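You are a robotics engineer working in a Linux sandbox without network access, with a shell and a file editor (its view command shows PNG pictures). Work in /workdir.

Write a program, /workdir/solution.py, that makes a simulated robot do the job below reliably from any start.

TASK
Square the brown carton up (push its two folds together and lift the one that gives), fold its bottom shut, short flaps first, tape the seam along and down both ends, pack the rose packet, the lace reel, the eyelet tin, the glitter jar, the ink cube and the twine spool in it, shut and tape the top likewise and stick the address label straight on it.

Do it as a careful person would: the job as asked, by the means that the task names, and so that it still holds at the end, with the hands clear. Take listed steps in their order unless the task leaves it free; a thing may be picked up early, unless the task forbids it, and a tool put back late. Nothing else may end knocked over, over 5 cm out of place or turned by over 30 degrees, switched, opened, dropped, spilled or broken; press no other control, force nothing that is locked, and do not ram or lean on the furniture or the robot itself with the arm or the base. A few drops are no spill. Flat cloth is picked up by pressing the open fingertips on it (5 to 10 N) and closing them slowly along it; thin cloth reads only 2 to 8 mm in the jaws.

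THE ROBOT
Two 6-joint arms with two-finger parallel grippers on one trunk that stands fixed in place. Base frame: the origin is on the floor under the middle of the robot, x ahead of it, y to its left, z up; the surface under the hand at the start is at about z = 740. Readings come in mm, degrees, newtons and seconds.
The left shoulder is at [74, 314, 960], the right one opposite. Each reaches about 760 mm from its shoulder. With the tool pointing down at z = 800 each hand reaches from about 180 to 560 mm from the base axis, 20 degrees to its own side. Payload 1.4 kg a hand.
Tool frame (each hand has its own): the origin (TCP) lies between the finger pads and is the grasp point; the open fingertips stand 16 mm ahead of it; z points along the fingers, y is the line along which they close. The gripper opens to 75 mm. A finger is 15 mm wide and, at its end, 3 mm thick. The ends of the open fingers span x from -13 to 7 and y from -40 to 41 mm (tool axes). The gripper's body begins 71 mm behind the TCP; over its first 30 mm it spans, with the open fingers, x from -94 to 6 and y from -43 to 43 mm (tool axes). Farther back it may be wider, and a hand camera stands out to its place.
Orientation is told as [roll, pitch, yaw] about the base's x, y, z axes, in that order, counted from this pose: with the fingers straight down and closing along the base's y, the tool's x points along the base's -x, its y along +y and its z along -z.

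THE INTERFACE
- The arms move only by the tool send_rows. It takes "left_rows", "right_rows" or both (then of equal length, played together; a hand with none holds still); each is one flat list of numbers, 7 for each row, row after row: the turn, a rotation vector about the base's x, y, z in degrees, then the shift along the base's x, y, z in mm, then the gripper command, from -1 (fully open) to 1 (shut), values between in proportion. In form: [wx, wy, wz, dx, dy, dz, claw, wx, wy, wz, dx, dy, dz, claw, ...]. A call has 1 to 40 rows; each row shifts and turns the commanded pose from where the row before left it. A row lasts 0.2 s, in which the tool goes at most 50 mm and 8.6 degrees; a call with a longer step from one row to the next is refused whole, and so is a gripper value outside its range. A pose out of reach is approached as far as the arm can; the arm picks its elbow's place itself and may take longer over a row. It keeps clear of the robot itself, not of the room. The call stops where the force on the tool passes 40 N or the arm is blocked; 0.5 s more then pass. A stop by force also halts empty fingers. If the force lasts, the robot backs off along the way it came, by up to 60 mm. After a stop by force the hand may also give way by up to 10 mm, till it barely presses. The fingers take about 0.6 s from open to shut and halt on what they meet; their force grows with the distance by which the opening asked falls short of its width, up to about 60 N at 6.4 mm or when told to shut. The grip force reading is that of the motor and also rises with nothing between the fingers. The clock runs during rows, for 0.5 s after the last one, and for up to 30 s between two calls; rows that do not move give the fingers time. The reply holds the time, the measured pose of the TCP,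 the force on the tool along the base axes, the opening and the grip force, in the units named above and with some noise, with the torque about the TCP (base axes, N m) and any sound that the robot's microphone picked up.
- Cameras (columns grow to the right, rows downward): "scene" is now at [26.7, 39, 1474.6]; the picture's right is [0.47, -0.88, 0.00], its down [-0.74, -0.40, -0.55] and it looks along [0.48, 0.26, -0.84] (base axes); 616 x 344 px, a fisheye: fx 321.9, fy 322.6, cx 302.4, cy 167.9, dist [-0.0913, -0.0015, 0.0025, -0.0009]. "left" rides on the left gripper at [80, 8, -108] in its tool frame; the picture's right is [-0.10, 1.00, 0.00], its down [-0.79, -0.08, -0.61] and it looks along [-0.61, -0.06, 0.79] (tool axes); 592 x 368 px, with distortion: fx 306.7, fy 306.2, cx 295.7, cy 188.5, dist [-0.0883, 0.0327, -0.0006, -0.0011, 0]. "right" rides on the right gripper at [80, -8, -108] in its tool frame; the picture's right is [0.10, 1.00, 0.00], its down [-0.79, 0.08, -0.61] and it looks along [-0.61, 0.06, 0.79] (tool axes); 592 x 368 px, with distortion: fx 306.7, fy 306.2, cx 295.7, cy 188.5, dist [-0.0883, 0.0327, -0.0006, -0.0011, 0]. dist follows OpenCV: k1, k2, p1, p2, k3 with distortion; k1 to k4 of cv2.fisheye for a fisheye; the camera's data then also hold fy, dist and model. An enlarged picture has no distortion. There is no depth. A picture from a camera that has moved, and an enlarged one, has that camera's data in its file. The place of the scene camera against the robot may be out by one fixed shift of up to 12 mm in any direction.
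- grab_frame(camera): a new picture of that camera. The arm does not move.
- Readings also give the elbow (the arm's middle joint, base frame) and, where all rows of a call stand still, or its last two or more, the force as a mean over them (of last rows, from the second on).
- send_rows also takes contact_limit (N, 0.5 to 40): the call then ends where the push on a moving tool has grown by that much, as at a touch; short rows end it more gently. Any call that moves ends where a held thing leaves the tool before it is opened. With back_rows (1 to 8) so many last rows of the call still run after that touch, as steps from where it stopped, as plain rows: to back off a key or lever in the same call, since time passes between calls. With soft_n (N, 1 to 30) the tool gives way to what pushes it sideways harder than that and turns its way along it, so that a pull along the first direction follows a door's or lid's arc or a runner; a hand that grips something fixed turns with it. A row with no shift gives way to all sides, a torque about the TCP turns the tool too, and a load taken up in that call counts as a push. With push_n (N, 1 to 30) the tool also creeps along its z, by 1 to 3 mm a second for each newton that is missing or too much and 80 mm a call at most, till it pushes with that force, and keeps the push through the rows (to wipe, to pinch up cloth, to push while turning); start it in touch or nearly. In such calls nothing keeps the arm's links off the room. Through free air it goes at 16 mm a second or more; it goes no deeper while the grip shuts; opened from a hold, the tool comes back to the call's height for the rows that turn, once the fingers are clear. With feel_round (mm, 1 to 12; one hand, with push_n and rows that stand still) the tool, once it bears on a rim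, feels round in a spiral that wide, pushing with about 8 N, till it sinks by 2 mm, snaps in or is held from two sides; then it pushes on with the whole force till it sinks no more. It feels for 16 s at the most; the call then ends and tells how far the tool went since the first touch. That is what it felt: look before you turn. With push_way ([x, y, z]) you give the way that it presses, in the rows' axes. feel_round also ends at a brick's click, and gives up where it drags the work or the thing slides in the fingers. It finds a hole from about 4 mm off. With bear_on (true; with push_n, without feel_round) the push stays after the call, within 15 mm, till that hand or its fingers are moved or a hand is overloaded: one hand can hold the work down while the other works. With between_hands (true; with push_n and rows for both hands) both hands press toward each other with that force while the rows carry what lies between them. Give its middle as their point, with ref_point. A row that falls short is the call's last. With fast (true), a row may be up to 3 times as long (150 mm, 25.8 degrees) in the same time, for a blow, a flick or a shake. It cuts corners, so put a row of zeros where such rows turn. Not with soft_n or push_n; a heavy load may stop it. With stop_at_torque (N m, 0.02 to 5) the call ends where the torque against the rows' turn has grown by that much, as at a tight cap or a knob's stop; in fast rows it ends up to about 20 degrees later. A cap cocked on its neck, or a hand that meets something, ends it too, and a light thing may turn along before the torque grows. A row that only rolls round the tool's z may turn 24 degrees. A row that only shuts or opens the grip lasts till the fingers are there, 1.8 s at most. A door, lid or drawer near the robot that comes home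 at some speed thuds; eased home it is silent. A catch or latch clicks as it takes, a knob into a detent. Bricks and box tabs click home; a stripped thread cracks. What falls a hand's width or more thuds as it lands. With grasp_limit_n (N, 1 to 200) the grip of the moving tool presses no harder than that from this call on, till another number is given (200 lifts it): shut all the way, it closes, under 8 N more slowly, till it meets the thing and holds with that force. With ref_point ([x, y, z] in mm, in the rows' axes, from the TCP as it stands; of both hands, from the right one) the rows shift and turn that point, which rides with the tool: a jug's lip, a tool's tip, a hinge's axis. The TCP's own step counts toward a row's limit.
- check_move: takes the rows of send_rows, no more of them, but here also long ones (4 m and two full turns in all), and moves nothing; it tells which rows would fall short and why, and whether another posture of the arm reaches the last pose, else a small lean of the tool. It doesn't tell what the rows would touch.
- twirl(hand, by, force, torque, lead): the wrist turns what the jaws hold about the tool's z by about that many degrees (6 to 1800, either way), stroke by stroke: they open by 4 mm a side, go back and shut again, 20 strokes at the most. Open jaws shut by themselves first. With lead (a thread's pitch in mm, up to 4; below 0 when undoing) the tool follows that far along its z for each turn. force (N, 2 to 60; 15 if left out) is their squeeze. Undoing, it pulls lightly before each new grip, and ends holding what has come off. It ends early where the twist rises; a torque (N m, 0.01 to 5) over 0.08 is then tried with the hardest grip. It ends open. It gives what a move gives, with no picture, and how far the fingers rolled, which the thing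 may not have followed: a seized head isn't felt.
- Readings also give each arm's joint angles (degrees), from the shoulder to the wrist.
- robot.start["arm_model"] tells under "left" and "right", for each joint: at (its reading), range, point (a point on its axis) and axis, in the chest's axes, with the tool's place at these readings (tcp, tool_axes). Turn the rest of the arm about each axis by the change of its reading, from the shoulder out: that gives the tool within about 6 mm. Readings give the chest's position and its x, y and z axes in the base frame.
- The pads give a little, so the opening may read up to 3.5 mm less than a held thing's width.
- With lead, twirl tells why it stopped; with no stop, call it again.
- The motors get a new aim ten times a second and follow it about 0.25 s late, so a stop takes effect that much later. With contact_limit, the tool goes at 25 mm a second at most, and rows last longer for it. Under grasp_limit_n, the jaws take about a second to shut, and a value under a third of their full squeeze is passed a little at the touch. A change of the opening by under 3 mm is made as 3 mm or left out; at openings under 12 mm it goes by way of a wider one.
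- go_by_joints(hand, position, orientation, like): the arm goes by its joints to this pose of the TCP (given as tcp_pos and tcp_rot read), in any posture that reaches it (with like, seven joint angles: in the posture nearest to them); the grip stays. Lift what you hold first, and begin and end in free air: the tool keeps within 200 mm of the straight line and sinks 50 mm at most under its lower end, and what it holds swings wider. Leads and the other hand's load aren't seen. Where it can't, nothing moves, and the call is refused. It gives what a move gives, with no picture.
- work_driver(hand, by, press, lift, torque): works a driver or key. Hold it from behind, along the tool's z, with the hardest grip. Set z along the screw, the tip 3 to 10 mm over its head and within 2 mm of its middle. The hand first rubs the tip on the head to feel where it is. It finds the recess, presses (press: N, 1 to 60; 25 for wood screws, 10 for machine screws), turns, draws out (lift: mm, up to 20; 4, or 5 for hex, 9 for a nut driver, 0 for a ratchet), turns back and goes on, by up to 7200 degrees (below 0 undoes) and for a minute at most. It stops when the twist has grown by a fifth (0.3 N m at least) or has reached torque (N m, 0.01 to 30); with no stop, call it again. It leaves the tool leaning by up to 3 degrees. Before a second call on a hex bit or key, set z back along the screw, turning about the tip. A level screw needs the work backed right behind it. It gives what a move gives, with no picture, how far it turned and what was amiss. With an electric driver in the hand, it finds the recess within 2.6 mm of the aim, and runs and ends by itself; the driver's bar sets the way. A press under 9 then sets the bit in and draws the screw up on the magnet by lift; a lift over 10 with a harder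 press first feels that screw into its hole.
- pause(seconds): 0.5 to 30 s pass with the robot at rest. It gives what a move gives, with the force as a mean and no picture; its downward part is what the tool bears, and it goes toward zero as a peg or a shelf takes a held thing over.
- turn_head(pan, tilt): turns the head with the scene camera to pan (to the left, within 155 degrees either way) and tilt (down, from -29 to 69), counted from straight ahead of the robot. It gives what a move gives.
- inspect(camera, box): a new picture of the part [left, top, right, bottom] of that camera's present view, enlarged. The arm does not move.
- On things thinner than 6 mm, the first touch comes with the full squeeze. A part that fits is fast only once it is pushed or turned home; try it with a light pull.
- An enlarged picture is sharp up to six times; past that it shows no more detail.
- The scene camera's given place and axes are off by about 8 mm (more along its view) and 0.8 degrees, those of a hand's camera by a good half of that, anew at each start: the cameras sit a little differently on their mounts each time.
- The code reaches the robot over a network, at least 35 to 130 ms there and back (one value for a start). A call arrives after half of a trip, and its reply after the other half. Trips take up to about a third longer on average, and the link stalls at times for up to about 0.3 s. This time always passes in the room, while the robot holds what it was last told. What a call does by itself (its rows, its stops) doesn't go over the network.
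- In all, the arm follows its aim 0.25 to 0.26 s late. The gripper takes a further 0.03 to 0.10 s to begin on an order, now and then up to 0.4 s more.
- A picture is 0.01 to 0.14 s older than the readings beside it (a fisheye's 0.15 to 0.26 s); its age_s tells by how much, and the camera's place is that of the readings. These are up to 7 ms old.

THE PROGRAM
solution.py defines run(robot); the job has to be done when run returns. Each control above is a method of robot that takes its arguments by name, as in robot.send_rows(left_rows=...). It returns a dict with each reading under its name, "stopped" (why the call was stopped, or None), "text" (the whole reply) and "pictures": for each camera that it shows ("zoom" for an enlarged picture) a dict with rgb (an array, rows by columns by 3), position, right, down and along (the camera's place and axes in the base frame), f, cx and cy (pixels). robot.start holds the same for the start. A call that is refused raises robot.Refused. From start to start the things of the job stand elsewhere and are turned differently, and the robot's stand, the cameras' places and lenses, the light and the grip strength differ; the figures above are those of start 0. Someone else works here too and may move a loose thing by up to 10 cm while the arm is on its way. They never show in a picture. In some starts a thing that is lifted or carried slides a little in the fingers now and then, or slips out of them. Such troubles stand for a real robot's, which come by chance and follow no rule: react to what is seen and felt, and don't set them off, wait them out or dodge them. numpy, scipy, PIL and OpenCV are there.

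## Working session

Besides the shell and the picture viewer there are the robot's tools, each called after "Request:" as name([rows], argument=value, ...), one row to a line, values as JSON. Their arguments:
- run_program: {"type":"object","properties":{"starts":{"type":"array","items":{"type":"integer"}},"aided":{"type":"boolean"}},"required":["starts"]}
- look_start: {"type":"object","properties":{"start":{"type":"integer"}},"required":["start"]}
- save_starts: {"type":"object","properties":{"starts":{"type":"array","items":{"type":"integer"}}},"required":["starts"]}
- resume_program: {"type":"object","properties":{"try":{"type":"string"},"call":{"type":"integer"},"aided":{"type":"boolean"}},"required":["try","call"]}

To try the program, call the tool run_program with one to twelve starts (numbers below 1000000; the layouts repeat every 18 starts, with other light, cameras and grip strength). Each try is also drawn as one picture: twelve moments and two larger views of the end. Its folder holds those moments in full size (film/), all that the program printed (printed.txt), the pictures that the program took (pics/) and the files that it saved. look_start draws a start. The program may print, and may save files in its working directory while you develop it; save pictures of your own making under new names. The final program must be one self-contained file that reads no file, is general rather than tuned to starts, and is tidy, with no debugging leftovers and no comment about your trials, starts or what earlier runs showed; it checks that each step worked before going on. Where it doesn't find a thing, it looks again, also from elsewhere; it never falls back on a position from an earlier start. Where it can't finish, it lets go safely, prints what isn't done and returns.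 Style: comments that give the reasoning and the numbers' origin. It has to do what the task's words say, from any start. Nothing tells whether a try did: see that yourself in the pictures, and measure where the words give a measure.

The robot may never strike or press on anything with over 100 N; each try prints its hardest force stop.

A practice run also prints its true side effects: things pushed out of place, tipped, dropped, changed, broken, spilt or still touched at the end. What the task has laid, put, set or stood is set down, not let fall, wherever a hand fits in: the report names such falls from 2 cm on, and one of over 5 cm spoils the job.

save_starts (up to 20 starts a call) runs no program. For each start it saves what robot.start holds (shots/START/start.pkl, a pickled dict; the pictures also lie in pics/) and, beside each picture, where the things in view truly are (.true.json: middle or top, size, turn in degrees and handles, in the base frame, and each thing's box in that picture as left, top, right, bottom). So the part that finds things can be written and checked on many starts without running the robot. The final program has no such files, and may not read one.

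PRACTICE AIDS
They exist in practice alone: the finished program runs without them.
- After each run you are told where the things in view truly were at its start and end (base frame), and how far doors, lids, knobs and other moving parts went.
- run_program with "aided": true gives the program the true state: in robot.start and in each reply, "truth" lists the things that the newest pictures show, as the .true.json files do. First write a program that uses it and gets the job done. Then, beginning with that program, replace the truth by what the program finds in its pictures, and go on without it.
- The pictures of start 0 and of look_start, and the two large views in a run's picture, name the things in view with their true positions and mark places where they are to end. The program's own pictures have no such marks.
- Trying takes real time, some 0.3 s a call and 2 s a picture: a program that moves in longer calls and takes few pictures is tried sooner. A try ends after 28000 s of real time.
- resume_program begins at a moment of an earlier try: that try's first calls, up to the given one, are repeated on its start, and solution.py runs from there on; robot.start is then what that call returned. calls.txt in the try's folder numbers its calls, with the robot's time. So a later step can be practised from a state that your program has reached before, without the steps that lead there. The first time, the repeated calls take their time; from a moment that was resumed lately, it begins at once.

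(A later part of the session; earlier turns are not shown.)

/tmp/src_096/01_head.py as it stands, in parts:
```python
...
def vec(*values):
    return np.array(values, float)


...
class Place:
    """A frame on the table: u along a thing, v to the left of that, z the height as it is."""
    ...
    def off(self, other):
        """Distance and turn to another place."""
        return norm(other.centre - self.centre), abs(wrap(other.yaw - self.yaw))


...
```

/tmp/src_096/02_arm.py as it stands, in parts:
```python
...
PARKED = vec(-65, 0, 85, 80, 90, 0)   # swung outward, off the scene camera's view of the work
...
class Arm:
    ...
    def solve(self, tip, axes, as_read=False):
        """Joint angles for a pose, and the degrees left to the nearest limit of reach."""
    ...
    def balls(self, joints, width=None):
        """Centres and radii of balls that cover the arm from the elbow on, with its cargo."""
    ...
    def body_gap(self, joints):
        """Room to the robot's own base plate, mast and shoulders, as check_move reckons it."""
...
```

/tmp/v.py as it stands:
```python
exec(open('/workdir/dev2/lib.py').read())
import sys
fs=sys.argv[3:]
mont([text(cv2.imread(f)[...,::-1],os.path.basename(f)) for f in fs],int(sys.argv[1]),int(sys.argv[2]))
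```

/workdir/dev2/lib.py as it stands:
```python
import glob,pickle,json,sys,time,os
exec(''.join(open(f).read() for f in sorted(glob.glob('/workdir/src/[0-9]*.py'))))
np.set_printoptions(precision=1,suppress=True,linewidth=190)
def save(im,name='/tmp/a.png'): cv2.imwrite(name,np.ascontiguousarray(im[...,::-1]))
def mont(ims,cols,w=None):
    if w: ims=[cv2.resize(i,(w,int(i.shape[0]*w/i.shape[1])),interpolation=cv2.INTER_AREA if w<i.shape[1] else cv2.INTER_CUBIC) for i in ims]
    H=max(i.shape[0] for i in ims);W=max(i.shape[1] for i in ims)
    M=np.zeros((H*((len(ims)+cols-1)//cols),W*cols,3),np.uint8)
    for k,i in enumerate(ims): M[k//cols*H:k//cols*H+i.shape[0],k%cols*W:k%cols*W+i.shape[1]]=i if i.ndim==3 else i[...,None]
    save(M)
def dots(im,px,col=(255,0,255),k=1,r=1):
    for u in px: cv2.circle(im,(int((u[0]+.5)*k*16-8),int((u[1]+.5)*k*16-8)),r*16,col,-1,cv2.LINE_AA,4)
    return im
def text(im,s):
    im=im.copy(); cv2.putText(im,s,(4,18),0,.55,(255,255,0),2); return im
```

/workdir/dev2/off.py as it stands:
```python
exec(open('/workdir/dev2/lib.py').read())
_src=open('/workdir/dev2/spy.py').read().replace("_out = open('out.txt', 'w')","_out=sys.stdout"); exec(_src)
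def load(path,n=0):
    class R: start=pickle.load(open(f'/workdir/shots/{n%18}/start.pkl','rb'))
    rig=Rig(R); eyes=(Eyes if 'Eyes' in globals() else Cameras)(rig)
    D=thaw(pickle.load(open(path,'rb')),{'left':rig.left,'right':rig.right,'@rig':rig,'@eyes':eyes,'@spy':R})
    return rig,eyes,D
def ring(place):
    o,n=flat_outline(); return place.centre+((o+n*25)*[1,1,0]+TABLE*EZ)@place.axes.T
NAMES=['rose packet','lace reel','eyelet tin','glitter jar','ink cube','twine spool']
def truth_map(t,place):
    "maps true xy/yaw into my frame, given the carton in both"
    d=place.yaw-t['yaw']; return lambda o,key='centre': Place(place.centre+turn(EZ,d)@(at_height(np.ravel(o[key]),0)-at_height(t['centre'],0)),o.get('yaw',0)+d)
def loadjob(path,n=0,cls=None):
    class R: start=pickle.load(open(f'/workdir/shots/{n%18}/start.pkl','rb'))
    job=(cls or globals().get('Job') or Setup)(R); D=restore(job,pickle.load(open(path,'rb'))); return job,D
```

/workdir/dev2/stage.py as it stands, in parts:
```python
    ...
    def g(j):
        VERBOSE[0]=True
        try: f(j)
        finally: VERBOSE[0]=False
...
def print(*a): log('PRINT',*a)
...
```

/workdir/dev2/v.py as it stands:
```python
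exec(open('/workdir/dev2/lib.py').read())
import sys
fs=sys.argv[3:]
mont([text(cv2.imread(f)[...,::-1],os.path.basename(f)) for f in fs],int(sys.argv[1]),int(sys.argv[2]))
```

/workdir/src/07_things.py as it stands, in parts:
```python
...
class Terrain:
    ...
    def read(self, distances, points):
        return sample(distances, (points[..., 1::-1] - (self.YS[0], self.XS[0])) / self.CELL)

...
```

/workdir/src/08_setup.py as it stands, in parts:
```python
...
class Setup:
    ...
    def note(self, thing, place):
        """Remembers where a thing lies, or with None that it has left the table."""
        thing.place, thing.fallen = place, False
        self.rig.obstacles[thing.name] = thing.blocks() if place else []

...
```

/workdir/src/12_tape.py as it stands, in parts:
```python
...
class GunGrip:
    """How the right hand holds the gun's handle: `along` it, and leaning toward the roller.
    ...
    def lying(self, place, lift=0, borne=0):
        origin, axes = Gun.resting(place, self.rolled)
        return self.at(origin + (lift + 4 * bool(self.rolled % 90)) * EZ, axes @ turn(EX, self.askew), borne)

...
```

```bash
cd /workdir; cut -c1-150 runs/110_start28/out.txt | grep -v "still\|^ line" | tail -n +11 | head -90
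```

```text
UPSET 115
  take along 30 lean 22 side 1 askew 0 ease 21
   taken 42 w 21.8 | true [381.0, -337.0, 828.0] [[360.0, -430.0, 828.0]] 67.0 1
  saw -90 [ 456. -481.] 31 0:0.35 90:0.28 180:0.28 270:0.39 -90:0.63
   seen 52 w 75.0 | true [532.0, -434.0, 827.0] [[494.0, -465.0, 908.0]] 40.0 90
  take along 0 lean 50 side -1 askew -12 ease 1
   taken 66 w 33.9 | true [527.0, -442.0, 884.0] [[491.0, -460.0, 970.0]] 31.0 97
  lay -25 [ 365. -460.] 5.0
PRINT At 937 s: the right hand cannot reach [ 327. -495.  904.].
  @ trouble 72 t937 [411.0, -106.0, 876.0] 4.0 90 fbf=90.4 | r [ 1.  -0.   2.5] F[-1.  4.  1.] w45.8
  saw 0 [ 340.5 -445. ] -3 0:0.72 90:0.31 180:0.25 270:0.31 -90:0.28
   seen 81 w 45.8 | true [468.0, -414.0, 769.0] [[375.0, -432.0, 769.0]] 1.0 0
  take along 30 lean 25 side -1 askew 0 ease 25
   taken 90 w 21.8 | true [467.0, -413.0, 827.0] [[373.0, -431.0, 827.0]] 0.0 0
  lay 0 [ 325. -440.] 65.0
  saw 0 [ 323. -441.] 64
   seen 99 w 55.8 | true [378.0, -337.0, 769.0] [[359.0, -431.0, 769.0]] 68.0 0
OK real 209
  saw 0 [ 323.  -440.5] 64
   seen 101 w 55.8 | true [378.0, -337.0, 769.0] [[359.0, -431.0, 769.0]] 68.0 0
UPSET 115
  take along 30 lean 35 side -1 askew 0 ease 17
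   taken 111 w 21.8 | true [381.0, -338.0, 829.0] [[361.0, -431.0, 829.0]] 67.0 0
  saw -90 [ 480. -370.] 63 0:0.42 90:0.24 180:0.25 270:0.40 -90:0.65
   seen 121 w 74.7 | true
  take along 0 lean 50 side -1 askew -12 ease 8
   taken 132 w 36.3 | true [531.0, -306.0, 882.0] [[510.0, -344.0, 967.0]] 63.0 93
  lay -25 [ 365. -460.] 5.0
PRINT At 1068 s: the right hand cannot reach [ 327. -495.  904.].
  @ trouble 139 t1068 [411.0, -106.0, 876.0] 4.0 90 fbf=90.4 | r [1.6 0.5 5.7] F[ 1. -5. -3.] w45.8
  saw 0 [ 342.5 -435.5] 5 0:0.72 90:0.20 180:0.25 270:0.32 -90:0.17
   seen 148 w 45.8 | true [466.0, -391.0, 769.0] [[376.0, -423.0, 769.0]] 9.0 0
  take along 30 lean 25 side -1 askew 0 ease 25
   taken 158 w 21.8 | true [464.0, -390.0, 826.0] [[374.0, -421.0, 827.0]] 9.0 0
  lay 0 [ 325. -440.] 65.0
  saw 0 [ 322.5 -440. ] 65
   seen 167 w 55.8 | true [377.0, -337.0, 769.0] [[359.0, -430.0, 769.0]] 68.0 0
OK real 374
  saw 0 [ 322.5 -440. ] 65
   seen 169 w 55.8 | true [377.0, -337.0, 769.0] [[359.0, -430.0, 769.0]] 68.0 0
UPSET 100
  take along 30 lean 22 side 1 askew 0 ease 21
   taken 178 w 21.8 | true [379.0, -337.0, 828.0] [[360.0, -430.0, 828.0]] 68.0 1
  saw 270 [ 315. -496.] 6 0:0.36 90:0.43 180:0.24 270:0.53 -90:0.33
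   seen 188 w 74.9 | true [439.0, -466.0, 789.0] [[347.0, -484.0, 772.0]] 11.0 90
  take along 0 lean 50 side -1 askew -12 ease -1
   ! stopped 194 stopped in row 4 (right hand): the force on the tool passed its limit at 52 N (the readings are from
PRINT At 1176 s: a move was cut short (stopped in row 4 (right hand): the force on the tool passed its limit at 52 N (the readings are from after the 
  @ trouble 195 t1176 [411.0, -106.0, 876.0] 4.0 90 fbf=90.4 | r [0. 0. 0.] F[0. 1. 3.] w63.9
  saw 270 [ 333. -556.] 32 0:0.36 90:0.39 180:0.25 270:0.60 -90:0.38
   seen 204 w 63.9 | true [446.0, -487.0, 789.0] [[370.0, -542.0, 772.0]] 35.0 90
  take along 0 lean 62 side -1 askew -24 ease -2
   ! stopped 206 stopped in row 4 (right hand): the force on the tool passed its limit at 48 N (the readings are from
PRINT At 1200 s: a move was cut short (stopped in row 4 (right hand): the force on the tool passed its limit at 48 N (the readings are from after the 
  @ trouble 207 t1200 [411.0, -106.0, 876.0] 4.0 90 | r [0. 0. 0.] F[-1.  1.  2.] w63.9
  saw 270 [ 333. -556.] 32 0:0.36 90:0.39 180:0.25 270:0.60 -90:0.39
   seen 216 w 63.9 | true [446.0, -487.0, 789.0] [[370.0, -542.0, 772.0]] 35.0 90
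  take along 0 lean 62 side -1 askew -24 ease -2
   ! stopped 218 stopped in row 4 (right hand): the force on the tool passed its limit at 54 N (the readings are from
PRINT At 1223 s: a move was cut short (stopped in row 4 (right hand): the force on the tool passed its limit at 54 N (the readings are from after the 
  @ trouble 219 t1223 [411.0, -106.0, 876.0] 4.0 90 | r [0. 0. 0.] F[-0.  2.  4.] w63.9
  saw 270 [ 333. -556.] 32 0:0.36 90:0.38 180:0.25 270:0.60 -90:0.39
   seen 228 w 63.9 | true [446.0, -487.0, 789.0] [[370.0, -542.0, 772.0]] 35.0 90
  take along 0 lean 62 side -1 askew -24 ease -2
   ! stopped 230 stopped in row 4 (right hand): the force on the tool passed its limit at 64 N (the readings are from
PRINT At 1246 s: a move was cut short (stopped in row 4 (right hand): the force on the tool passed its limit at 64 N (the readings are from after the 
  @ trouble 231 t1246 [411.0, -106.0, 876.0] 4.0 90 | r [0. 0. 0.] F[1. 2. 2.] w63.9
  saw 270 [ 333. -556.] 32 0:0.36 90:0.39 180:0.25 270:0.60 -90:0.38
   seen 240 w 63.9 | true [446.0, -487.0, 789.0] [[370.0, -542.0, 772.0]] 35.0 90
  take along 0 lean 62 side -1 askew -24 ease -2
   ! stopped 242 stopped in row 4 (right hand): the force on the tool passed its limit at 50 N (the readings are from
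PRINT At 1269 s: a move was cut short (stopped in row 4 (right hand): the force on the tool passed its limit at 50 N (the readings are from after the 
  @ trouble 243 t1269 [411.0, -106.0, 876.0] 4.0 90 | r [0. 0. 0.] F[-0.  1.  3.] w63.9
   ! stopped 246 stopped in row 21 (right hand): the arm was blocked; the commanded pose is now the measured one
  File "solution.py", line 2996, in take_gun
  File "solution.py", line 2328, in take_gun
  File "solution.py", line 445, in move
  File "solution.py", line 2897, in follow
  File "solution.py", line 441, in follow
<run_path>.Trouble: a move was cut short (stopped in row 4 (right hand): the force on the tool passed its limit at 50 N (the readings are from after t
   fail 247 w 63.9 | true [446.0, -487.0, 789.0] [[370.0, -542.0, 772.0]] 35.0 90
```

```bash
cd /workdir; ls runs | tail -3; sed -n 1,215p src/12_tape.py; cd runs/110_start28; python3 ../../dev2/v.py 3 616 g204_seen.png m207_trouble.png g247_fail.png
```

```text
108_start28
109_start28
110_start28


# --------------------------------------------------------------------------------- taping

GUN_BALLS = vec((-45, 0, 0, 18), (0, 0, 0, 18), (55, 30, 0, 30), (127, 28, 0, 56), (185, -15, 0, 38), (228, -22, 0, 36))
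ON_WALL = LENGTH / 2 + BOARD + ROLLER_RADIUS
RIPS = 18                             # tape leaves its roll audibly every 20 mm: 12 times on top, 3 on each end


class GunGrip:
    """How the right hand holds the gun's handle: `along` it, and leaning toward the roller.

    It comes from above while the gun lies `rolled` over; for reach it may be `askew` round the handle.
    """

    def __init__(self, along, lean, camera_side, rolled=0, askew=0):
        self.camera_side, self.rolled, self.askew = camera_side, rolled, askew
        self.axes = turn(EX, -rolled) @ tool_axes(vec(sin(lean), 0, -cos(lean)), camera_side * EX)
        self.tip = along * EX + TIP_AHEAD * self.axes[:, 2]
        self.width = 30 if rolled % 180 else 22
        self.opening = self.width + 34

    def laying(self):
        """The same hold for laying the gun down.  One that lay rolled over is turned so far that it
        topples onto its plate, or from its back onto its reel; the lower finger has little room then."""
        other = copy.copy(self)
        other.askew, other.rolled = 0, {0: 0, 90: 30, 180: 257, 270: -25, -90: -25}[self.rolled]
        other.opening = 46 if self.rolled else self.opening     # the handle's diagonal is 38
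        return other

    def at(self, origin, axes, borne=1):
        aim = Aim(origin + axes @ self.tip, axes @ self.axes)
        return aim.pushing(borne * GUN_WEIGHT * EZ, origin + axes @ GUN_MIDDLE)

    def lying(self, place, lift=0, borne=0):
        origin, axes = Gun.resting(place, self.rolled)
        return self.at(origin + (lift + 4 * bool(self.rolled % 90)) * EZ, axes @ turn(EX, self.askew), borne)

    def rolling(self, roller, axes, force=ZERO):
        return self.at(roller - axes @ ROLLER, axes).pushing(force, roller)

    def gun_in(self, pose):
        """The gun's origin and axes, given the hand's pose."""
        axes = pose.axes @ self.axes.T
        return pose.tip - axes @ self.tip, axes

    def cargo(self):
        return np.c_[(GUN_BALLS[:, :3] - self.tip) @ self.axes, GUN_BALLS[:, 3]]


# Taping needs the camera toward the roller, and for that the gun has to lie turned to the left.
# As it lies at first it takes another grip, more upright the nearer it is to the base plate.
TAPING_GRIP = GunGrip(40, 22, 1)
CARRYING_GRIPS = [GunGrip(30, lean, -1) for lean in (25, 12, 0, -10, 35)]


class Taping(Folding):
    """Handles the tape gun.  It is drawn toward the robot, nose down."""

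    gun_home = gun_rest = None        # where it belongs, and where it waits between the seams
    gun_as_taken = None
    passes, taped = 0, False          # over the seam in hand, and whether the last one sounded right
    rolling = 9                       # N on the roller; tape takes hold from about 6 N

    def gun_ease(self, grip, *places, spare=2):
        """Room for a grip on the gun.  A few mm too little can be borne, but a want of reach cannot."""
        aims = [grip.lying(place, *at) for place in places for at in ((), (90,), (45, 1))]
        aims += [aims[0].back(45), aims[1].back(45)] if grip.rolled % 90 else []
        reach = min(self.right.solve(aim.tip, aim.axes)[1] for aim in aims)
        return min(self.fits(self.right, aims, grip.opening, [self.gun.name]), 10 * (reach - spare))

    def carrying_grip(self, *places):
        return max(CARRYING_GRIPS, key=lambda grip: min(12, self.gun_ease(grip, *places)))

    def room_for_gun(self, place):
        terrain, radii = self.rig.terrain, GUN_BALLS[:, 3]
        centres = place(0, 0, TABLE + 10) + GUN_BALLS[:, :3] @ place.axes.T
        return min((terrain.distance(centres) - radii).min(),
                   (self.rig.obstacles["feeder"][0].distance(centres) - radii).min(),
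                   (norm((centres - self.work)[:, :2]) - radii).min() - 150,                   # the turning carton
                   terrain.read(terrain.to_edge, centres[3:]).min() - 25)

    def choose_gun_rest(self):
        """A free place beside the work where both grips reach the gun."""
        grips, rated = (self.carrying_grip(self.gun.place), TAPING_GRIP), []
        for x, y, yaw in grid(np.arange(250, 400, 15), np.arange(-500, -360, 15), (55, 65, 75)).reshape(-1, 3):
            place = Place(vec(x, y, 0), yaw)
            room = self.room_for_gun(place)
            if room > 3:
                rated.append((min(room, 15, *(self.gun_ease(grip, place) for grip in grips))
                              - norm(place.centre - vec(300, -410, 0)) / 50 - abs(yaw - 65) / 10, place))
        rating, place = max(rated, key=lambda pair: pair[0], default=(-9, None))
        if rating < -2:
            raise Trouble("there is no room to lay the tape gun ready")
        return place

    def see_gun(self):
        gun = self.gun
        if not gun.fallen and not gun.rolled:
            with contextlib.suppress(Trouble):
                return self.look_for(gun)
        self.rig.park()
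        view = self.eyes.survey((170, -820), (830, -60))
        gun.rolled, place = self.eyes.find_fallen_gun(view, gun, vec(420, -430, 0), self.carton.plates())
        self.note(gun, place)
        if not gun.rolled:
            self.look_for(gun)

    def plan_gun_move(self, goal):
        """A grip and a place: the goal itself, or for a gun that lies badly a stage on the way there."""
        gun, arm = self.gun, self.right
        grip = self.carrying_grip(gun.place, goal)
        if not gun.rolled and self.gun_ease(grip, gun.place, goal) > -3:
            return grip, goal

        def takes(grip):
            aim = grip.lying(gun.place)
            centres, radii = arm.balls(arm.solve(aim.tip, aim.axes)[0], grip.opening)
            return self.gun_ease(grip, gun.place) > -2 and (gun.blocks()[1].distance(centres) - radii).min() > -8

        grips = {}
        for along, askew, side, lean in itertools.product((25, 0, -25), (0, 12, -12, 24, -24), (-1, 1), (25, 12, 0, 38, -12, -25, 50, 62)):
            if (side, lean) not in grips and (along + 62) * sin(lean) < 56 and takes(grip := GunGrip(along, lean, side, gun.rolled, askew)):
                grips[side, lean] = grip
        places = [Place(vec(x, y, 0), yaw) for x, y, yaw in
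                  grid(np.arange(260, 540, 35), np.arange(-580, -220, 40), np.arange(-175, 180, 20)).reshape(-1, 3)]
        for least in (30, 5):                                   # a gun that topples needs room
            for place in sorted(places, key=lambda place: np.dot(place.off(self.gun_rest), (1, 2))):
                if self.room_for_gun(place) > least:
                    for grip in grips.values():
                        if self.gun_ease(grip.laying(), place) > 0:
                            return grip, place
        raise Trouble("the tape gun lies where the hand gets no hold on it")

    def take_gun(self, grip):
        rig, arm, gun = self.rig, self.right, self.gun
        for _ in range(3):
            # The fingers hide the gun from the hand's camera unless the hand stands off to that side.
            lookout = grip.lying(gun.place, 135).shifted(70 * grip.camera_side * gun.place.u + 20 * gun.place.v)
            if gun.rolled or arm.room(lookout) < 0:
                rig.travel(arm, grip.lying(gun.place, 90), grip.opening)
                break
            rig.travel(arm, lookout, FULL_OPEN)
            if self.still_there(arm, gun):
                break
        if self.gun_ease(grip, gun.place, spare=-0.5) < -5:
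            raise Trouble("the tape gun has been moved out of this grip's reach")
        self.gun_home = self.gun_home or gun.place
        arm.jaws = grip.opening
        rig.move(arm, grip.lying(gun.place, 80), grip.lying(gun.place, 40), step=20)
        rig.settle(arm, within=1)
        rig.move(arm, grip.lying(gun.place))
        rig.settle(arm, within=1.5)
        if grip.askew:                                          # the jaws roll it straight, and that lifts it
            rig.grip(arm, 0, GENTLE)
            rig.shift(arm, 12 * EZ, step=4)
        if abs(rig.grip(arm, 0) - grip.width) > 4 + abs(grip.askew) / 3:
            raise Trouble("the fingers missed the tape gun's handle")
        self.gun_as_taken = self.gun_in_hand()
        rig.move(arm, grip.lying(gun.place, 15 if grip.askew else 3, 1), grip.lying(gun.place, 60, 1), step=8, rest=1)
        arm.take(gun, grip.cargo(), functools.partial(self.lay_gun, grip, gun.place))
        rig.obstacles[gun.name] = []

    def gun_in_hand(self):
        """The red of the reel and the handle's end in the hand's picture; it changes if the gun slides."""
        view = self.eyes.take(self.right)
        return self.eyes.likeness(view, view.rgb[:150], GLARING_RED) > 0.5

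    def lay_gun(self, grip, place):
        rig, arm = self.rig, self.right
        rig.travel(arm, grip.lying(place, 60, 1))
        rig.move(arm, grip.lying(place, 30, 1))
        rig.settle(arm, within=1.5)
        # It meets the table early if it has slid in the fingers.
        rig.move(arm, grip.lying(place, 0, 1), grip.lying(place), step=4, may_stop=True, contact_limit=20)
        rig.grip(arm, grip.opening)
        arm.release()
        self.gun.rolled = grip.rolled
        self.note(self.gun, place)
        if grip.rolled % 90:
            rig.move(arm, max((arm.aim.back(far) for far in (110, 90, 70, 45)), key=lambda aim: min(arm.room(aim), 1)), may_stop=True)
        rig.shift(arm, 90 * EZ, step=20, may_stop=True)

    def bring_gun(self, goal):
        for _ in range(6):
            self.see_gun()
            distance, twist = self.gun.place.off(goal)
            if distance < 18 and twist < 8 and not self.gun.rolled:
                return
            grip, place = self.plan_gun_move(goal)
            self.take_gun(grip)
            self.lay_gun(grip.laying(), place)
        raise Trouble("the tape gun does not come to lie where it is wanted")

    def return_gun(self):
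        self.bring_gun(self.gun_home)

    def tape_shut(self, centre):
        """Folds the long flaps and tapes them; False if both jam on the short ones."""
        if not self.gun_home:
            self.see_gun()
            self.gun_rest = self.choose_gun_rest()
        self.bring_gun(self.gun_rest)
        if not self.taped:
            if not self.shut_longs(centre):
                return False
            self.take_gun(TAPING_GRIP)
            self.passes += 1
            self.taped = self.tape_seam() >= RIPS or self.passes > 1
            self.lay_gun(TAPING_GRIP, self.gun_rest)
        self.see_carton()
        taped, self.taped = self.taped and self.taped_share() > 0.9, False
        if not taped:
            self.rolling = max(self.rolling, 12)
            raise Trouble("the tape did not take hold all the way")
```

View /tmp/a.png

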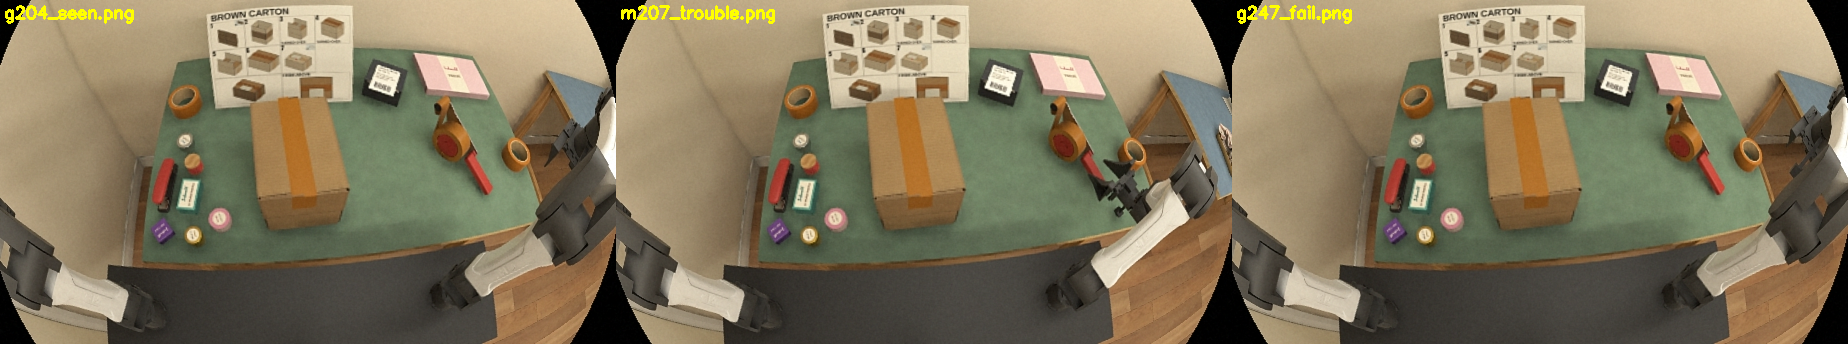

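```bash
cd /workdir/dev2; grep -n "stopped" ../runs/110_start28/out.txt | cut -c1-60; cat > /tmp/g9.py <<'EOF'
exec(open('/workdir/dev2/off.py').read())
j,D=loadjob('/workdir/runs/096_start28/k_fail.pkl',28); g=j.gun; arm=j.right
for a in j.rig.arms: a.reading=PARKED.copy(); a.aim=None; a.aim=a.pose
for p,grip in ((Place(vec(333,-556,0),32),GunGrip(0,62,-1,270,-24)),(Place(vec(315,-496,0),6),GunGrip(0,50,-1,270,-12))):
  g.rolled=270; j.note(g,p)
  for lift in (90,80,60,40,0):
    a=grip.lying(p,lift); q,m=arm.solve(a.tip,a.axes); c,r=arm.balls(q,64); k=np.argmin(c[:,2]-r)
    print(lift,a.tip,a.axes[:,2],'q',q,round(m),'low',k,c[k],r[k],'body',round(arm.body_gap(q)),'wrist',c[3],c[4])
EOF
python3 /tmp/g9.py
```

```text
65:   ! stopped 194 stopped in row 4 (right hand): the force
66:PRINT At 1176 s: a move was cut short (stopped in row 4 (
72:   ! stopped 206 stopped in row 4 (right hand): the force
73:PRINT At 1200 s: a move was cut short (stopped in row 4 (
79:   ! stopped 218 stopped in row 4 (right hand): the force
80:PRINT At 1223 s: a move was cut short (stopped in row 4 (
86:   ! stopped 230 stopped in row 4 (right hand): the force
87:PRINT At 1246 s: a move was cut short (stopped in row 4 (
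93:   ! stopped 242 stopped in row 4 (right hand): the force
94:PRINT At 1269 s: a move was cut short (stopped in row 4 (
97:   ! stopped 246 stopped in row 21 (right hand): the arm 
103:<run_path>.Trouble: a move was cut short (stopped in row
90 [ 347.9 -550.3  860.5] [ 0.9  0.4 -0.1] q [ -69.    31.7  122.4   26.1    6.1 -112.1] 4 low 7 [ 240.5 -632.   800.2] 22.0 body 31 wrist [ 173.7 -598.6  990.3] [ 175.4 -598.4  916.3]
80 [ 347.9 -550.3  850.5] [ 0.9  0.4 -0.1] q [ -69.1   33.5  122.5   24.5    6.1 -112.5] 4 low 7 [ 240.5 -632.   790.2] 22.0 body 23 wrist [ 173.9 -599.1  980.3] [ 175.4 -598.4  906.3]
60 [ 347.9 -550.3  830.5] [ 0.9  0.4 -0.1] q [ -69.1   37.4  122.5   21.4    6.1 -113.2] 4 low 7 [ 240.5 -632.   770.2] 22.0 body 7 wrist [ 174.2 -600.   960.3] [ 175.4 -598.4  886.3]
40 [ 347.9 -550.3  810.5] [ 0.9  0.4 -0.1] q [ -69.2   41.3  122.1   18.6    6.1 -114. ] 4 low 7 [ 240.5 -632.   750.2] 22.0 body -5 wrist [ 174.6 -600.9  940.3] [ 175.4 -598.4  866.3]
0 [ 347.9 -550.3  770.5] [ 0.9  0.4 -0.1] q [ -69.4   49.6  120.2   13.7    6.1 -115.5] 2 low 7 [ 240.5 -632.   710.2] 22.0 body -21 wrist [ 175.3 -602.7  900.2] [ 175.4 -598.4  826.3]
90 [ 330.2 -496.6  856.8] [ 0.9 -0.  -0.3] q [-58.6   5.  163.5 -45.6  38.2 -38.8] 12 low 7 [ 187.7 -515.6  822.7] 22.0 body -6 wrist [ 137.6 -428.7  994. ] [ 170.9 -481.8  954.7]
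80 [ 330.2 -496.6  846.8] [ 0.9 -0.  -0.3] q [-58.7   8.9 164.  -50.1  38.2 -38.8] 11 low 7 [ 187.7 -515.6  812.7] 22.0 body -6 wrist [ 137.6 -428.7  984.1] [ 170.9 -481.8  944.7]
60 [ 330.2 -496.6  826.8] [ 0.9 -0.  -0.3] q [-58.8  17.3 164.6 -59.   38.1 -38.9] 10 low 7 [ 187.7 -515.6  792.7] 22.0 body -6 wrist [ 137.8 -428.7  964.2] [ 170.9 -481.8  924.7]
40 [ 330.2 -496.6  806.8] [ 0.9 -0.  -0.3] q [-58.9  26.1 164.5 -67.6  38.  -39. ] 11 low 7 [ 187.7 -515.6  772.7] 22.0 body -7 wrist [ 137.9 -428.6  944.3] [ 170.9 -481.8  904.7]
0 [ 330.2 -496.6  766.8] [ 0.9 -0.  -0.3] q [-59.1  43.2 162.2 -82.2  37.8 -39.2] 6 low 7 [ 187.7 -515.6  732.7] 22.0 body -9 wrist [ 138.2 -428.6  904.5] [ 170.9 -481.8  864.7]
```

```bash
cd /workdir; wc -l src/*.py; cat src/09_handling.py
```

```text
   131 src/01_head.py
   207 src/02_arm.py
   251 src/03_rig.py
    84 src/04_view.py
    83 src/05_carton.py
   268 src/06_eyes.py
   317 src/07_things.py
   101 src/08_setup.py
   262 src/09_handling.py
   296 src/10_flat.py
   178 src/11_fold.py
   333 src/12_tape.py
   209 src/13_pack.py
    78 src/14_label.py
    42 src/15_job.py
  2840 total


# ------------------------------------------------------------------- handling small things

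GENTLE = 10                           # N: holds any of the six things and dents none
HOVER = 75                            # mm back from a grasp, where the hand's camera sees the thing


class Grasp:
    """How a hand holds a thing: it leans by `pitch` toward `yaw`, counted from the thing's own.

    It may come down turned by `skew` and rolled by `roll`; the closing jaws then square the thing up.
    """

    def __init__(self, arm, thing, yaw, pitch, skew=0, roll=0):
        self.arm, self.thing, self.yaw, self.pitch, self.skew, self.roll = arm, thing, yaw, pitch, skew, roll
        self.opening = FULL_OPEN if skew else min(thing.size[1] + 20, FULL_OPEN)
        self.depth = 8 + abs(roll) / 3
        self.room = self.merit = None

    def at(self, place, base=TABLE, skew=0, roll=0):
        """The aim with the thing standing at a place.  A high hold leaves room to its neighbours."""
        toward = heading(place.yaw + self.yaw + skew)
        axes = turn(toward, roll) @ leaning(toward, self.pitch)
        pads = place(0, 0, base + self.thing.height - self.depth)
        return Aim(pads + axes @ vec(3, 0, 9), axes)

    def taking(self, place):
        return self.at(place, TABLE, self.skew, self.roll)

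    def squared(self):
        """The same hold once the jaws have shut."""
        other = copy.copy(self)
        other.skew = other.roll = 0
        return other


class Handling(Setup):
    """Picks things up, sets them down and drags them."""

    def fits(self, arm, aims, opening, ignore=()):
        """Room that a hand has at some aims close to the table, to limits and to other things."""
        room = arm.room(*aims)
        if room > 0:
            joints = [arm.solve(aim.tip, aim.axes)[0] for aim in aims]
            room = min(room, self.rig.gap(arm, joints, opening, TABLE - 8, ignore).min() + 3)
        return room

    def ease(self, grasp, place):
        aim = grasp.taking(place)
        aims = aim, aim.back(HOVER), aim.shifted(50 * EZ)
        return self.fits(grasp.arm, aims, grasp.opening, [grasp.thing.name])

    def grasps(self, arm, thing, place, lean=0):
        """The best grasp for each pitch that has one; first those that are roomy, square and near `lean`."""
        outward = yaw_of(place.centre - arm.points[0]) - place.yaw
        yaws = np.arange(0, 360, thing.symmetry) if thing.symmetry else outward + np.arange(-90, 91, 15)
        found = []
        for pitch in range(-10, 46, 5):
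            options = [Grasp(arm, thing, yaw, pitch) for yaw in yaws]
            for yaw, skew in itertools.product(yaws if thing.symmetry else (), (-18, 18)):
                aside = wrap(outward - yaw - skew)
                options += [Grasp(arm, thing, yaw, pitch, skew, roll) for roll in {0, 9 * np.sign(aside) * (abs(aside) > 40)}]
            for g in options:
                g.room = self.ease(g, place)
                g.merit = min(g.room, 12) - abs(wrap(g.yaw + g.skew - outward)) / 90 - (abs(g.skew) + abs(g.roll)) / 3
            found += sorted((g for g in options if g.room > thing.least_room), key=lambda g: -g.merit)[:1]
        return sorted(found, key=lambda g: abs(g.pitch - lean) / 2 - g.merit)

    def look_for(self, thing, *arms):
        """Parks the arms (or those given) and finds a thing anew, near its old place and then anywhere."""
        self.rig.park(*arms)
        others = [block for name, blocks in self.rig.obstacles.items() if name not in (thing.name, "feeder", "back")
                  for block in blocks]
        near = [block.centre + vec(x, y, 0) for block in thing.blocks() for x in (-165, 165) for y in (-165, 165)]
        yaws = (thing.place.yaw - 20, thing.place.yaw + 20) if thing is self.gun else None
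        place = (self.eyes.find(self.eyes.take(around=near), thing, thing.place.centre, 130, yaws, taken=others)
                 or self.eyes.find(self.eyes.survey(), thing, vec(470, -100, 0), (290, 600), taken=others))
        if place is None:
            raise Trouble(f"the {thing.name} is not to be seen")
        self.note(thing, place)

    def find_fallen(self):
        for item in self.items:
            if item.fallen:
                self.look_for(item)

    def still_there(self, arm, thing):
        """Checks a thing's place with the hand's camera; False if it has been moved far."""
        old = thing.place
        yaws = (old.yaw - 12, old.yaw + 12) if thing.symmetry else None
        place = self.eyes.find(self.eyes.take(arm), thing, old.centre, 12, yaws)
        if place:
            self.note(thing, place if thing.symmetry else Place(place.centre, old.yaw))
        elif not thing.hard_to_see:
            # If the scene camera finds it unmoved, glare or shade is at fault, and that place will do.
            self.look_for(thing, arm)
            thing.hard_to_see = old.off(thing.place)[0] < 6
            return False
        thing.hard_to_see = False
        return True

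    def pick(self, grasp):
        """Lifts a thing.  False, with the hand empty and clear, if the plan has to be made anew."""
        rig, arm, thing = self.rig, grasp.arm, grasp.thing
        rig.travel(arm, grasp.taking(thing.place).back(HOVER), grasp.opening)
        if not self.still_there(arm, thing):
            return False
        aim = grasp.taking(thing.place)
        rig.move(arm, aim.back(45))
        rig.settle(arm, within=1.5)
        if rig.move(arm, aim, may_stop=True, contact_limit=18):
            rig.grip(arm, 0, GENTLE)
            if self.holds(grasp) and rig.shift(arm, 50 * EZ, rest=1, may_stop=True) and self.holds(grasp):
                middle = (thing.place(0, 0, TABLE + thing.height / 2) - aim.tip) @ aim.axes
                arm.take(thing, vec((*middle, thing.radius)), functools.partial(self.put, grasp, thing.place.moved((0, 0, grasp.skew))))
                self.rig.obstacles[thing.name] = []
                return True
        else:
            thing.least_room = min(grasp.room + 2, 9)
        self.let_go(grasp)
        self.look_for(thing, arm)
        return False

    def holds(self, grasp):
        return -7 < grasp.arm.width - grasp.thing.size[1] < 3

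    def check_hold(self, grasp):
        if grasp.arm.width < 15:
            raise Trouble(f"the {grasp.thing.name} slipped out of the fingers")

    def let_go(self, grasp):
        arm = grasp.arm
        self.rig.grip(arm, grasp.opening)
        arm.release()
        self.rig.move(arm, arm.aim.back(HOVER - 15) if arm.aim.tip[2] < TABLE + 40 else arm.aim)

    def put(self, grasp, place):
        """Carries a held thing to a place on the table and sets it down."""
        rig, arm, aim = self.rig, grasp.arm, grasp.at(place)
        rig.travel(arm, aim.shifted(50 * EZ))
        self.check_hold(grasp)
        rig.move(arm, aim.shifted(8 * EZ))
        rig.move(arm, aim.shifted(-EZ), step=3)
        self.let_go(grasp)
        self.note(grasp.thing, place)

    def pressing(self, place, spot, yaw, pitch):
        """The aim for both fingertips to lie on a spot (u, v, z) of a thing at a place."""
        axes = leaning(heading(place.yaw + yaw), pitch)
        return Aim(place(*spot) - 7 * axes[:, 0], axes)

    def plan_drag(self, arm, start, end, spots):
        """The spot, yaw and lean with which a hand best drags the carton; None if there are none."""
        outward = np.mean([yaw_of(place.centre - arm.points[0]) - place.yaw for place in (start, end)])
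        best = (-np.inf, None)
        # Upright, the hand is too stiff to keep a pressure; past 40 degrees its pads are off the board.
        for hold in itertools.product(spots, outward + vec(0, -20, 20, -40, 40), (40, 30, 20)):
            aims = [self.pressing(place, *hold) for place in (start, end)]
            aims += [aims[0].toward(aims[1], 0.5)] + [aim.back(60) for aim in aims]
            room = self.fits(arm, aims, FULL_OPEN, ["carton"])
            if room > 1 and min(room, 12) + hold[2] / 8 > best[0]:
                best = min(room, 12) + hold[2] / 8, hold
        return best[1]

    def drag(self, arm, start, end, hold, force):
        """Presses on a thing with both fingertips and slides it; they grip better than the table."""
        rig = self.rig
        first, last = (self.pressing(place, *hold) for place in (start, end))
        rig.move(arm, first.shifted(8 * EZ))
        rig.settle(arm, within=1.5)
        height = rig.bear(arm, first, -force * EZ)[2] * EZ
        pull = 0.4 * force * unit(last.tip - first.tip + 1e-6)
        rig.move(arm, *[aim.shifted(height).pushing(pull - force * EZ) for aim in (first, last)], step=8, rest=1)
        rig.push_home(arm, force)
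        rig.lift_off(arm, 20 * EZ - 45 * last.axes[:, 2])

    def room_at(self, thing, points, radius):
        """Gaps that a disc at each of some points on the table leaves to everything else."""
        terrain = self.rig.terrain
        room = np.minimum(terrain.distance(points), terrain.read(terrain.to_edge, points) + 15)
        for name, blocks in self.rig.obstacles.items():
            for block in blocks if name != thing.name else ():
                room = np.minimum(room, block.distance(points))
        return room - radius

    def plan_move(self, thing, keep_out):
        """A grasp, and a free place outside some blocks where the left hand can take it again."""
        def rooms(points, radius):
            return self.room_at(thing, points, radius), np.min([block.distance(points) for block in keep_out], 0) - radius

        spots = grid(np.arange(225, 680, 8), np.arange(0, 580, 8), [TABLE + 10]).reshape(-1, 3)
        room, outside = rooms(spots, thing.size[1] / 2)
        stretch = np.maximum(norm(at_height(self.left.points[0], TABLE) - spots) - 450, 0)
        # Just enough room for fingers is best: that leaves the most for the things to come.
        spare = room - 30 - (thing.radius - thing.size[1] / 2) / 2
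        cost = (np.maximum(-2 * spare, 0.1 * spare) + stretch / 5 + norm(spots - thing.place.centre) / 60
                + np.maximum(45 - outside, 0) / 4)
        usable = (room > 14) & (outside > 3)
        spots = spots[usable][np.argsort(cost[usable])]
        for arm in self.rig.arms:
            near = spots[norm(spots - at_height(arm.points[0], TABLE)) < 620]
            for grasp in self.grasps(arm, thing, thing.place):
                for spot, swing in itertools.product(near[:360:3], (0, -30, 30, -60, 60)):
                    place = Place(spot, yaw_of(spot - arm.points[0]) - grasp.yaw + swing)
                    if (np.min(rooms(thing.outline(place), 0), 1) > (10, 3)).all() and self.ease(grasp.squared(), place) > 4:
                        return grasp, place
        return None

    def plan_turn(self, thing):
        """Far off, a hand can only take an oblong thing end on.  A push on its near side, close to one
        end, swings it about the other: the arm, the aims of that push and the place that it leads to."""
        start, (length, width, _) = thing.place, thing.size / 2
        for arm in sorted(self.rig.arms, key=lambda arm: norm(start.centre - arm.points[0])):
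            outward = unit(at_height(start.centre - arm.points[0], 0))
            near = -np.sign(outward @ start.v)
            for swing, end, lean in itertools.product((35, 50, 20), np.sign(outward @ start.u) * vec(1, -1), (40, 30, 48)):
                pivot = start(-end * length, 0, 0)
                places = [Place(pivot + turn(EZ, angle) @ (start.centre - pivot), start.yaw + angle)
                          for angle in -end * near * swing * vec(0, 0, 0.5, 1)]
                aims = [Aim(place(end * (length - 12), near * (width + gap), TABLE + 20), leaning(outward, lean))
                        for place, gap in zip(places, (14, 5, 5, 5))]
                aims = [aims[0].back(HOVER), *aims, aims[-1].back(HOVER)]
                if (self.room_at(thing, np.concatenate([thing.outline(place) for place in places[2:]]), 0).min() > 0
                        and self.fits(arm, aims, 0, [thing.name]) > 1 and self.grasps(arm, thing, places[-1])):
                    return arm, aims, places[-1]
        return None

    def plan_clearing(self, thing, keep_out):
        """A move that takes a close neighbour away from a thing."""
        around = Block(thing.place(0, 0, TABLE), np.eye(3), (100, 100, 50))
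        others = [(thing.place.off(item.place)[0], item) for item in self.items if item.place and item is not thing]
        moves = (self.plan_move(item, keep_out + [around]) for gap, item in sorted(others, key=lambda pair: pair[0]) if gap < 125)
        return next(filter(None, moves), None)

    def swing(self, thing, arm, aims, place):
        rig = self.rig
        rig.park(*[other for other in rig.arms if other is not arm])
        rig.travel(arm, aims[0], FULL_OPEN)
        if self.still_there(arm, thing):
            rig.grip(arm, 0)
            rig.move(arm, *aims[1:], step=6)
            self.note(thing, place)
            self.look_for(thing)

    def move_aside(self, thing, keep_out):
        """Takes a thing to the left, out of some blocks.  False if there is no way to do it now."""
        rig = self.rig
        for _ in range(6):
            hemmed_in = not any(self.grasps(arm, thing, thing.place) for arm in rig.arms)
            move = (self.plan_clearing if hemmed_in else self.plan_move)(thing, keep_out)
            if move:
                rig.park(*[arm for arm in rig.arms if arm is not move[0].arm])
                if self.pick(move[0]):
                    self.put(*move)
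                    if not hemmed_in:
                        return True
            elif hemmed_in and thing.symmetry and (push := self.plan_turn(thing)):
                self.swing(thing, *push)
            else:
                break
        return False
```

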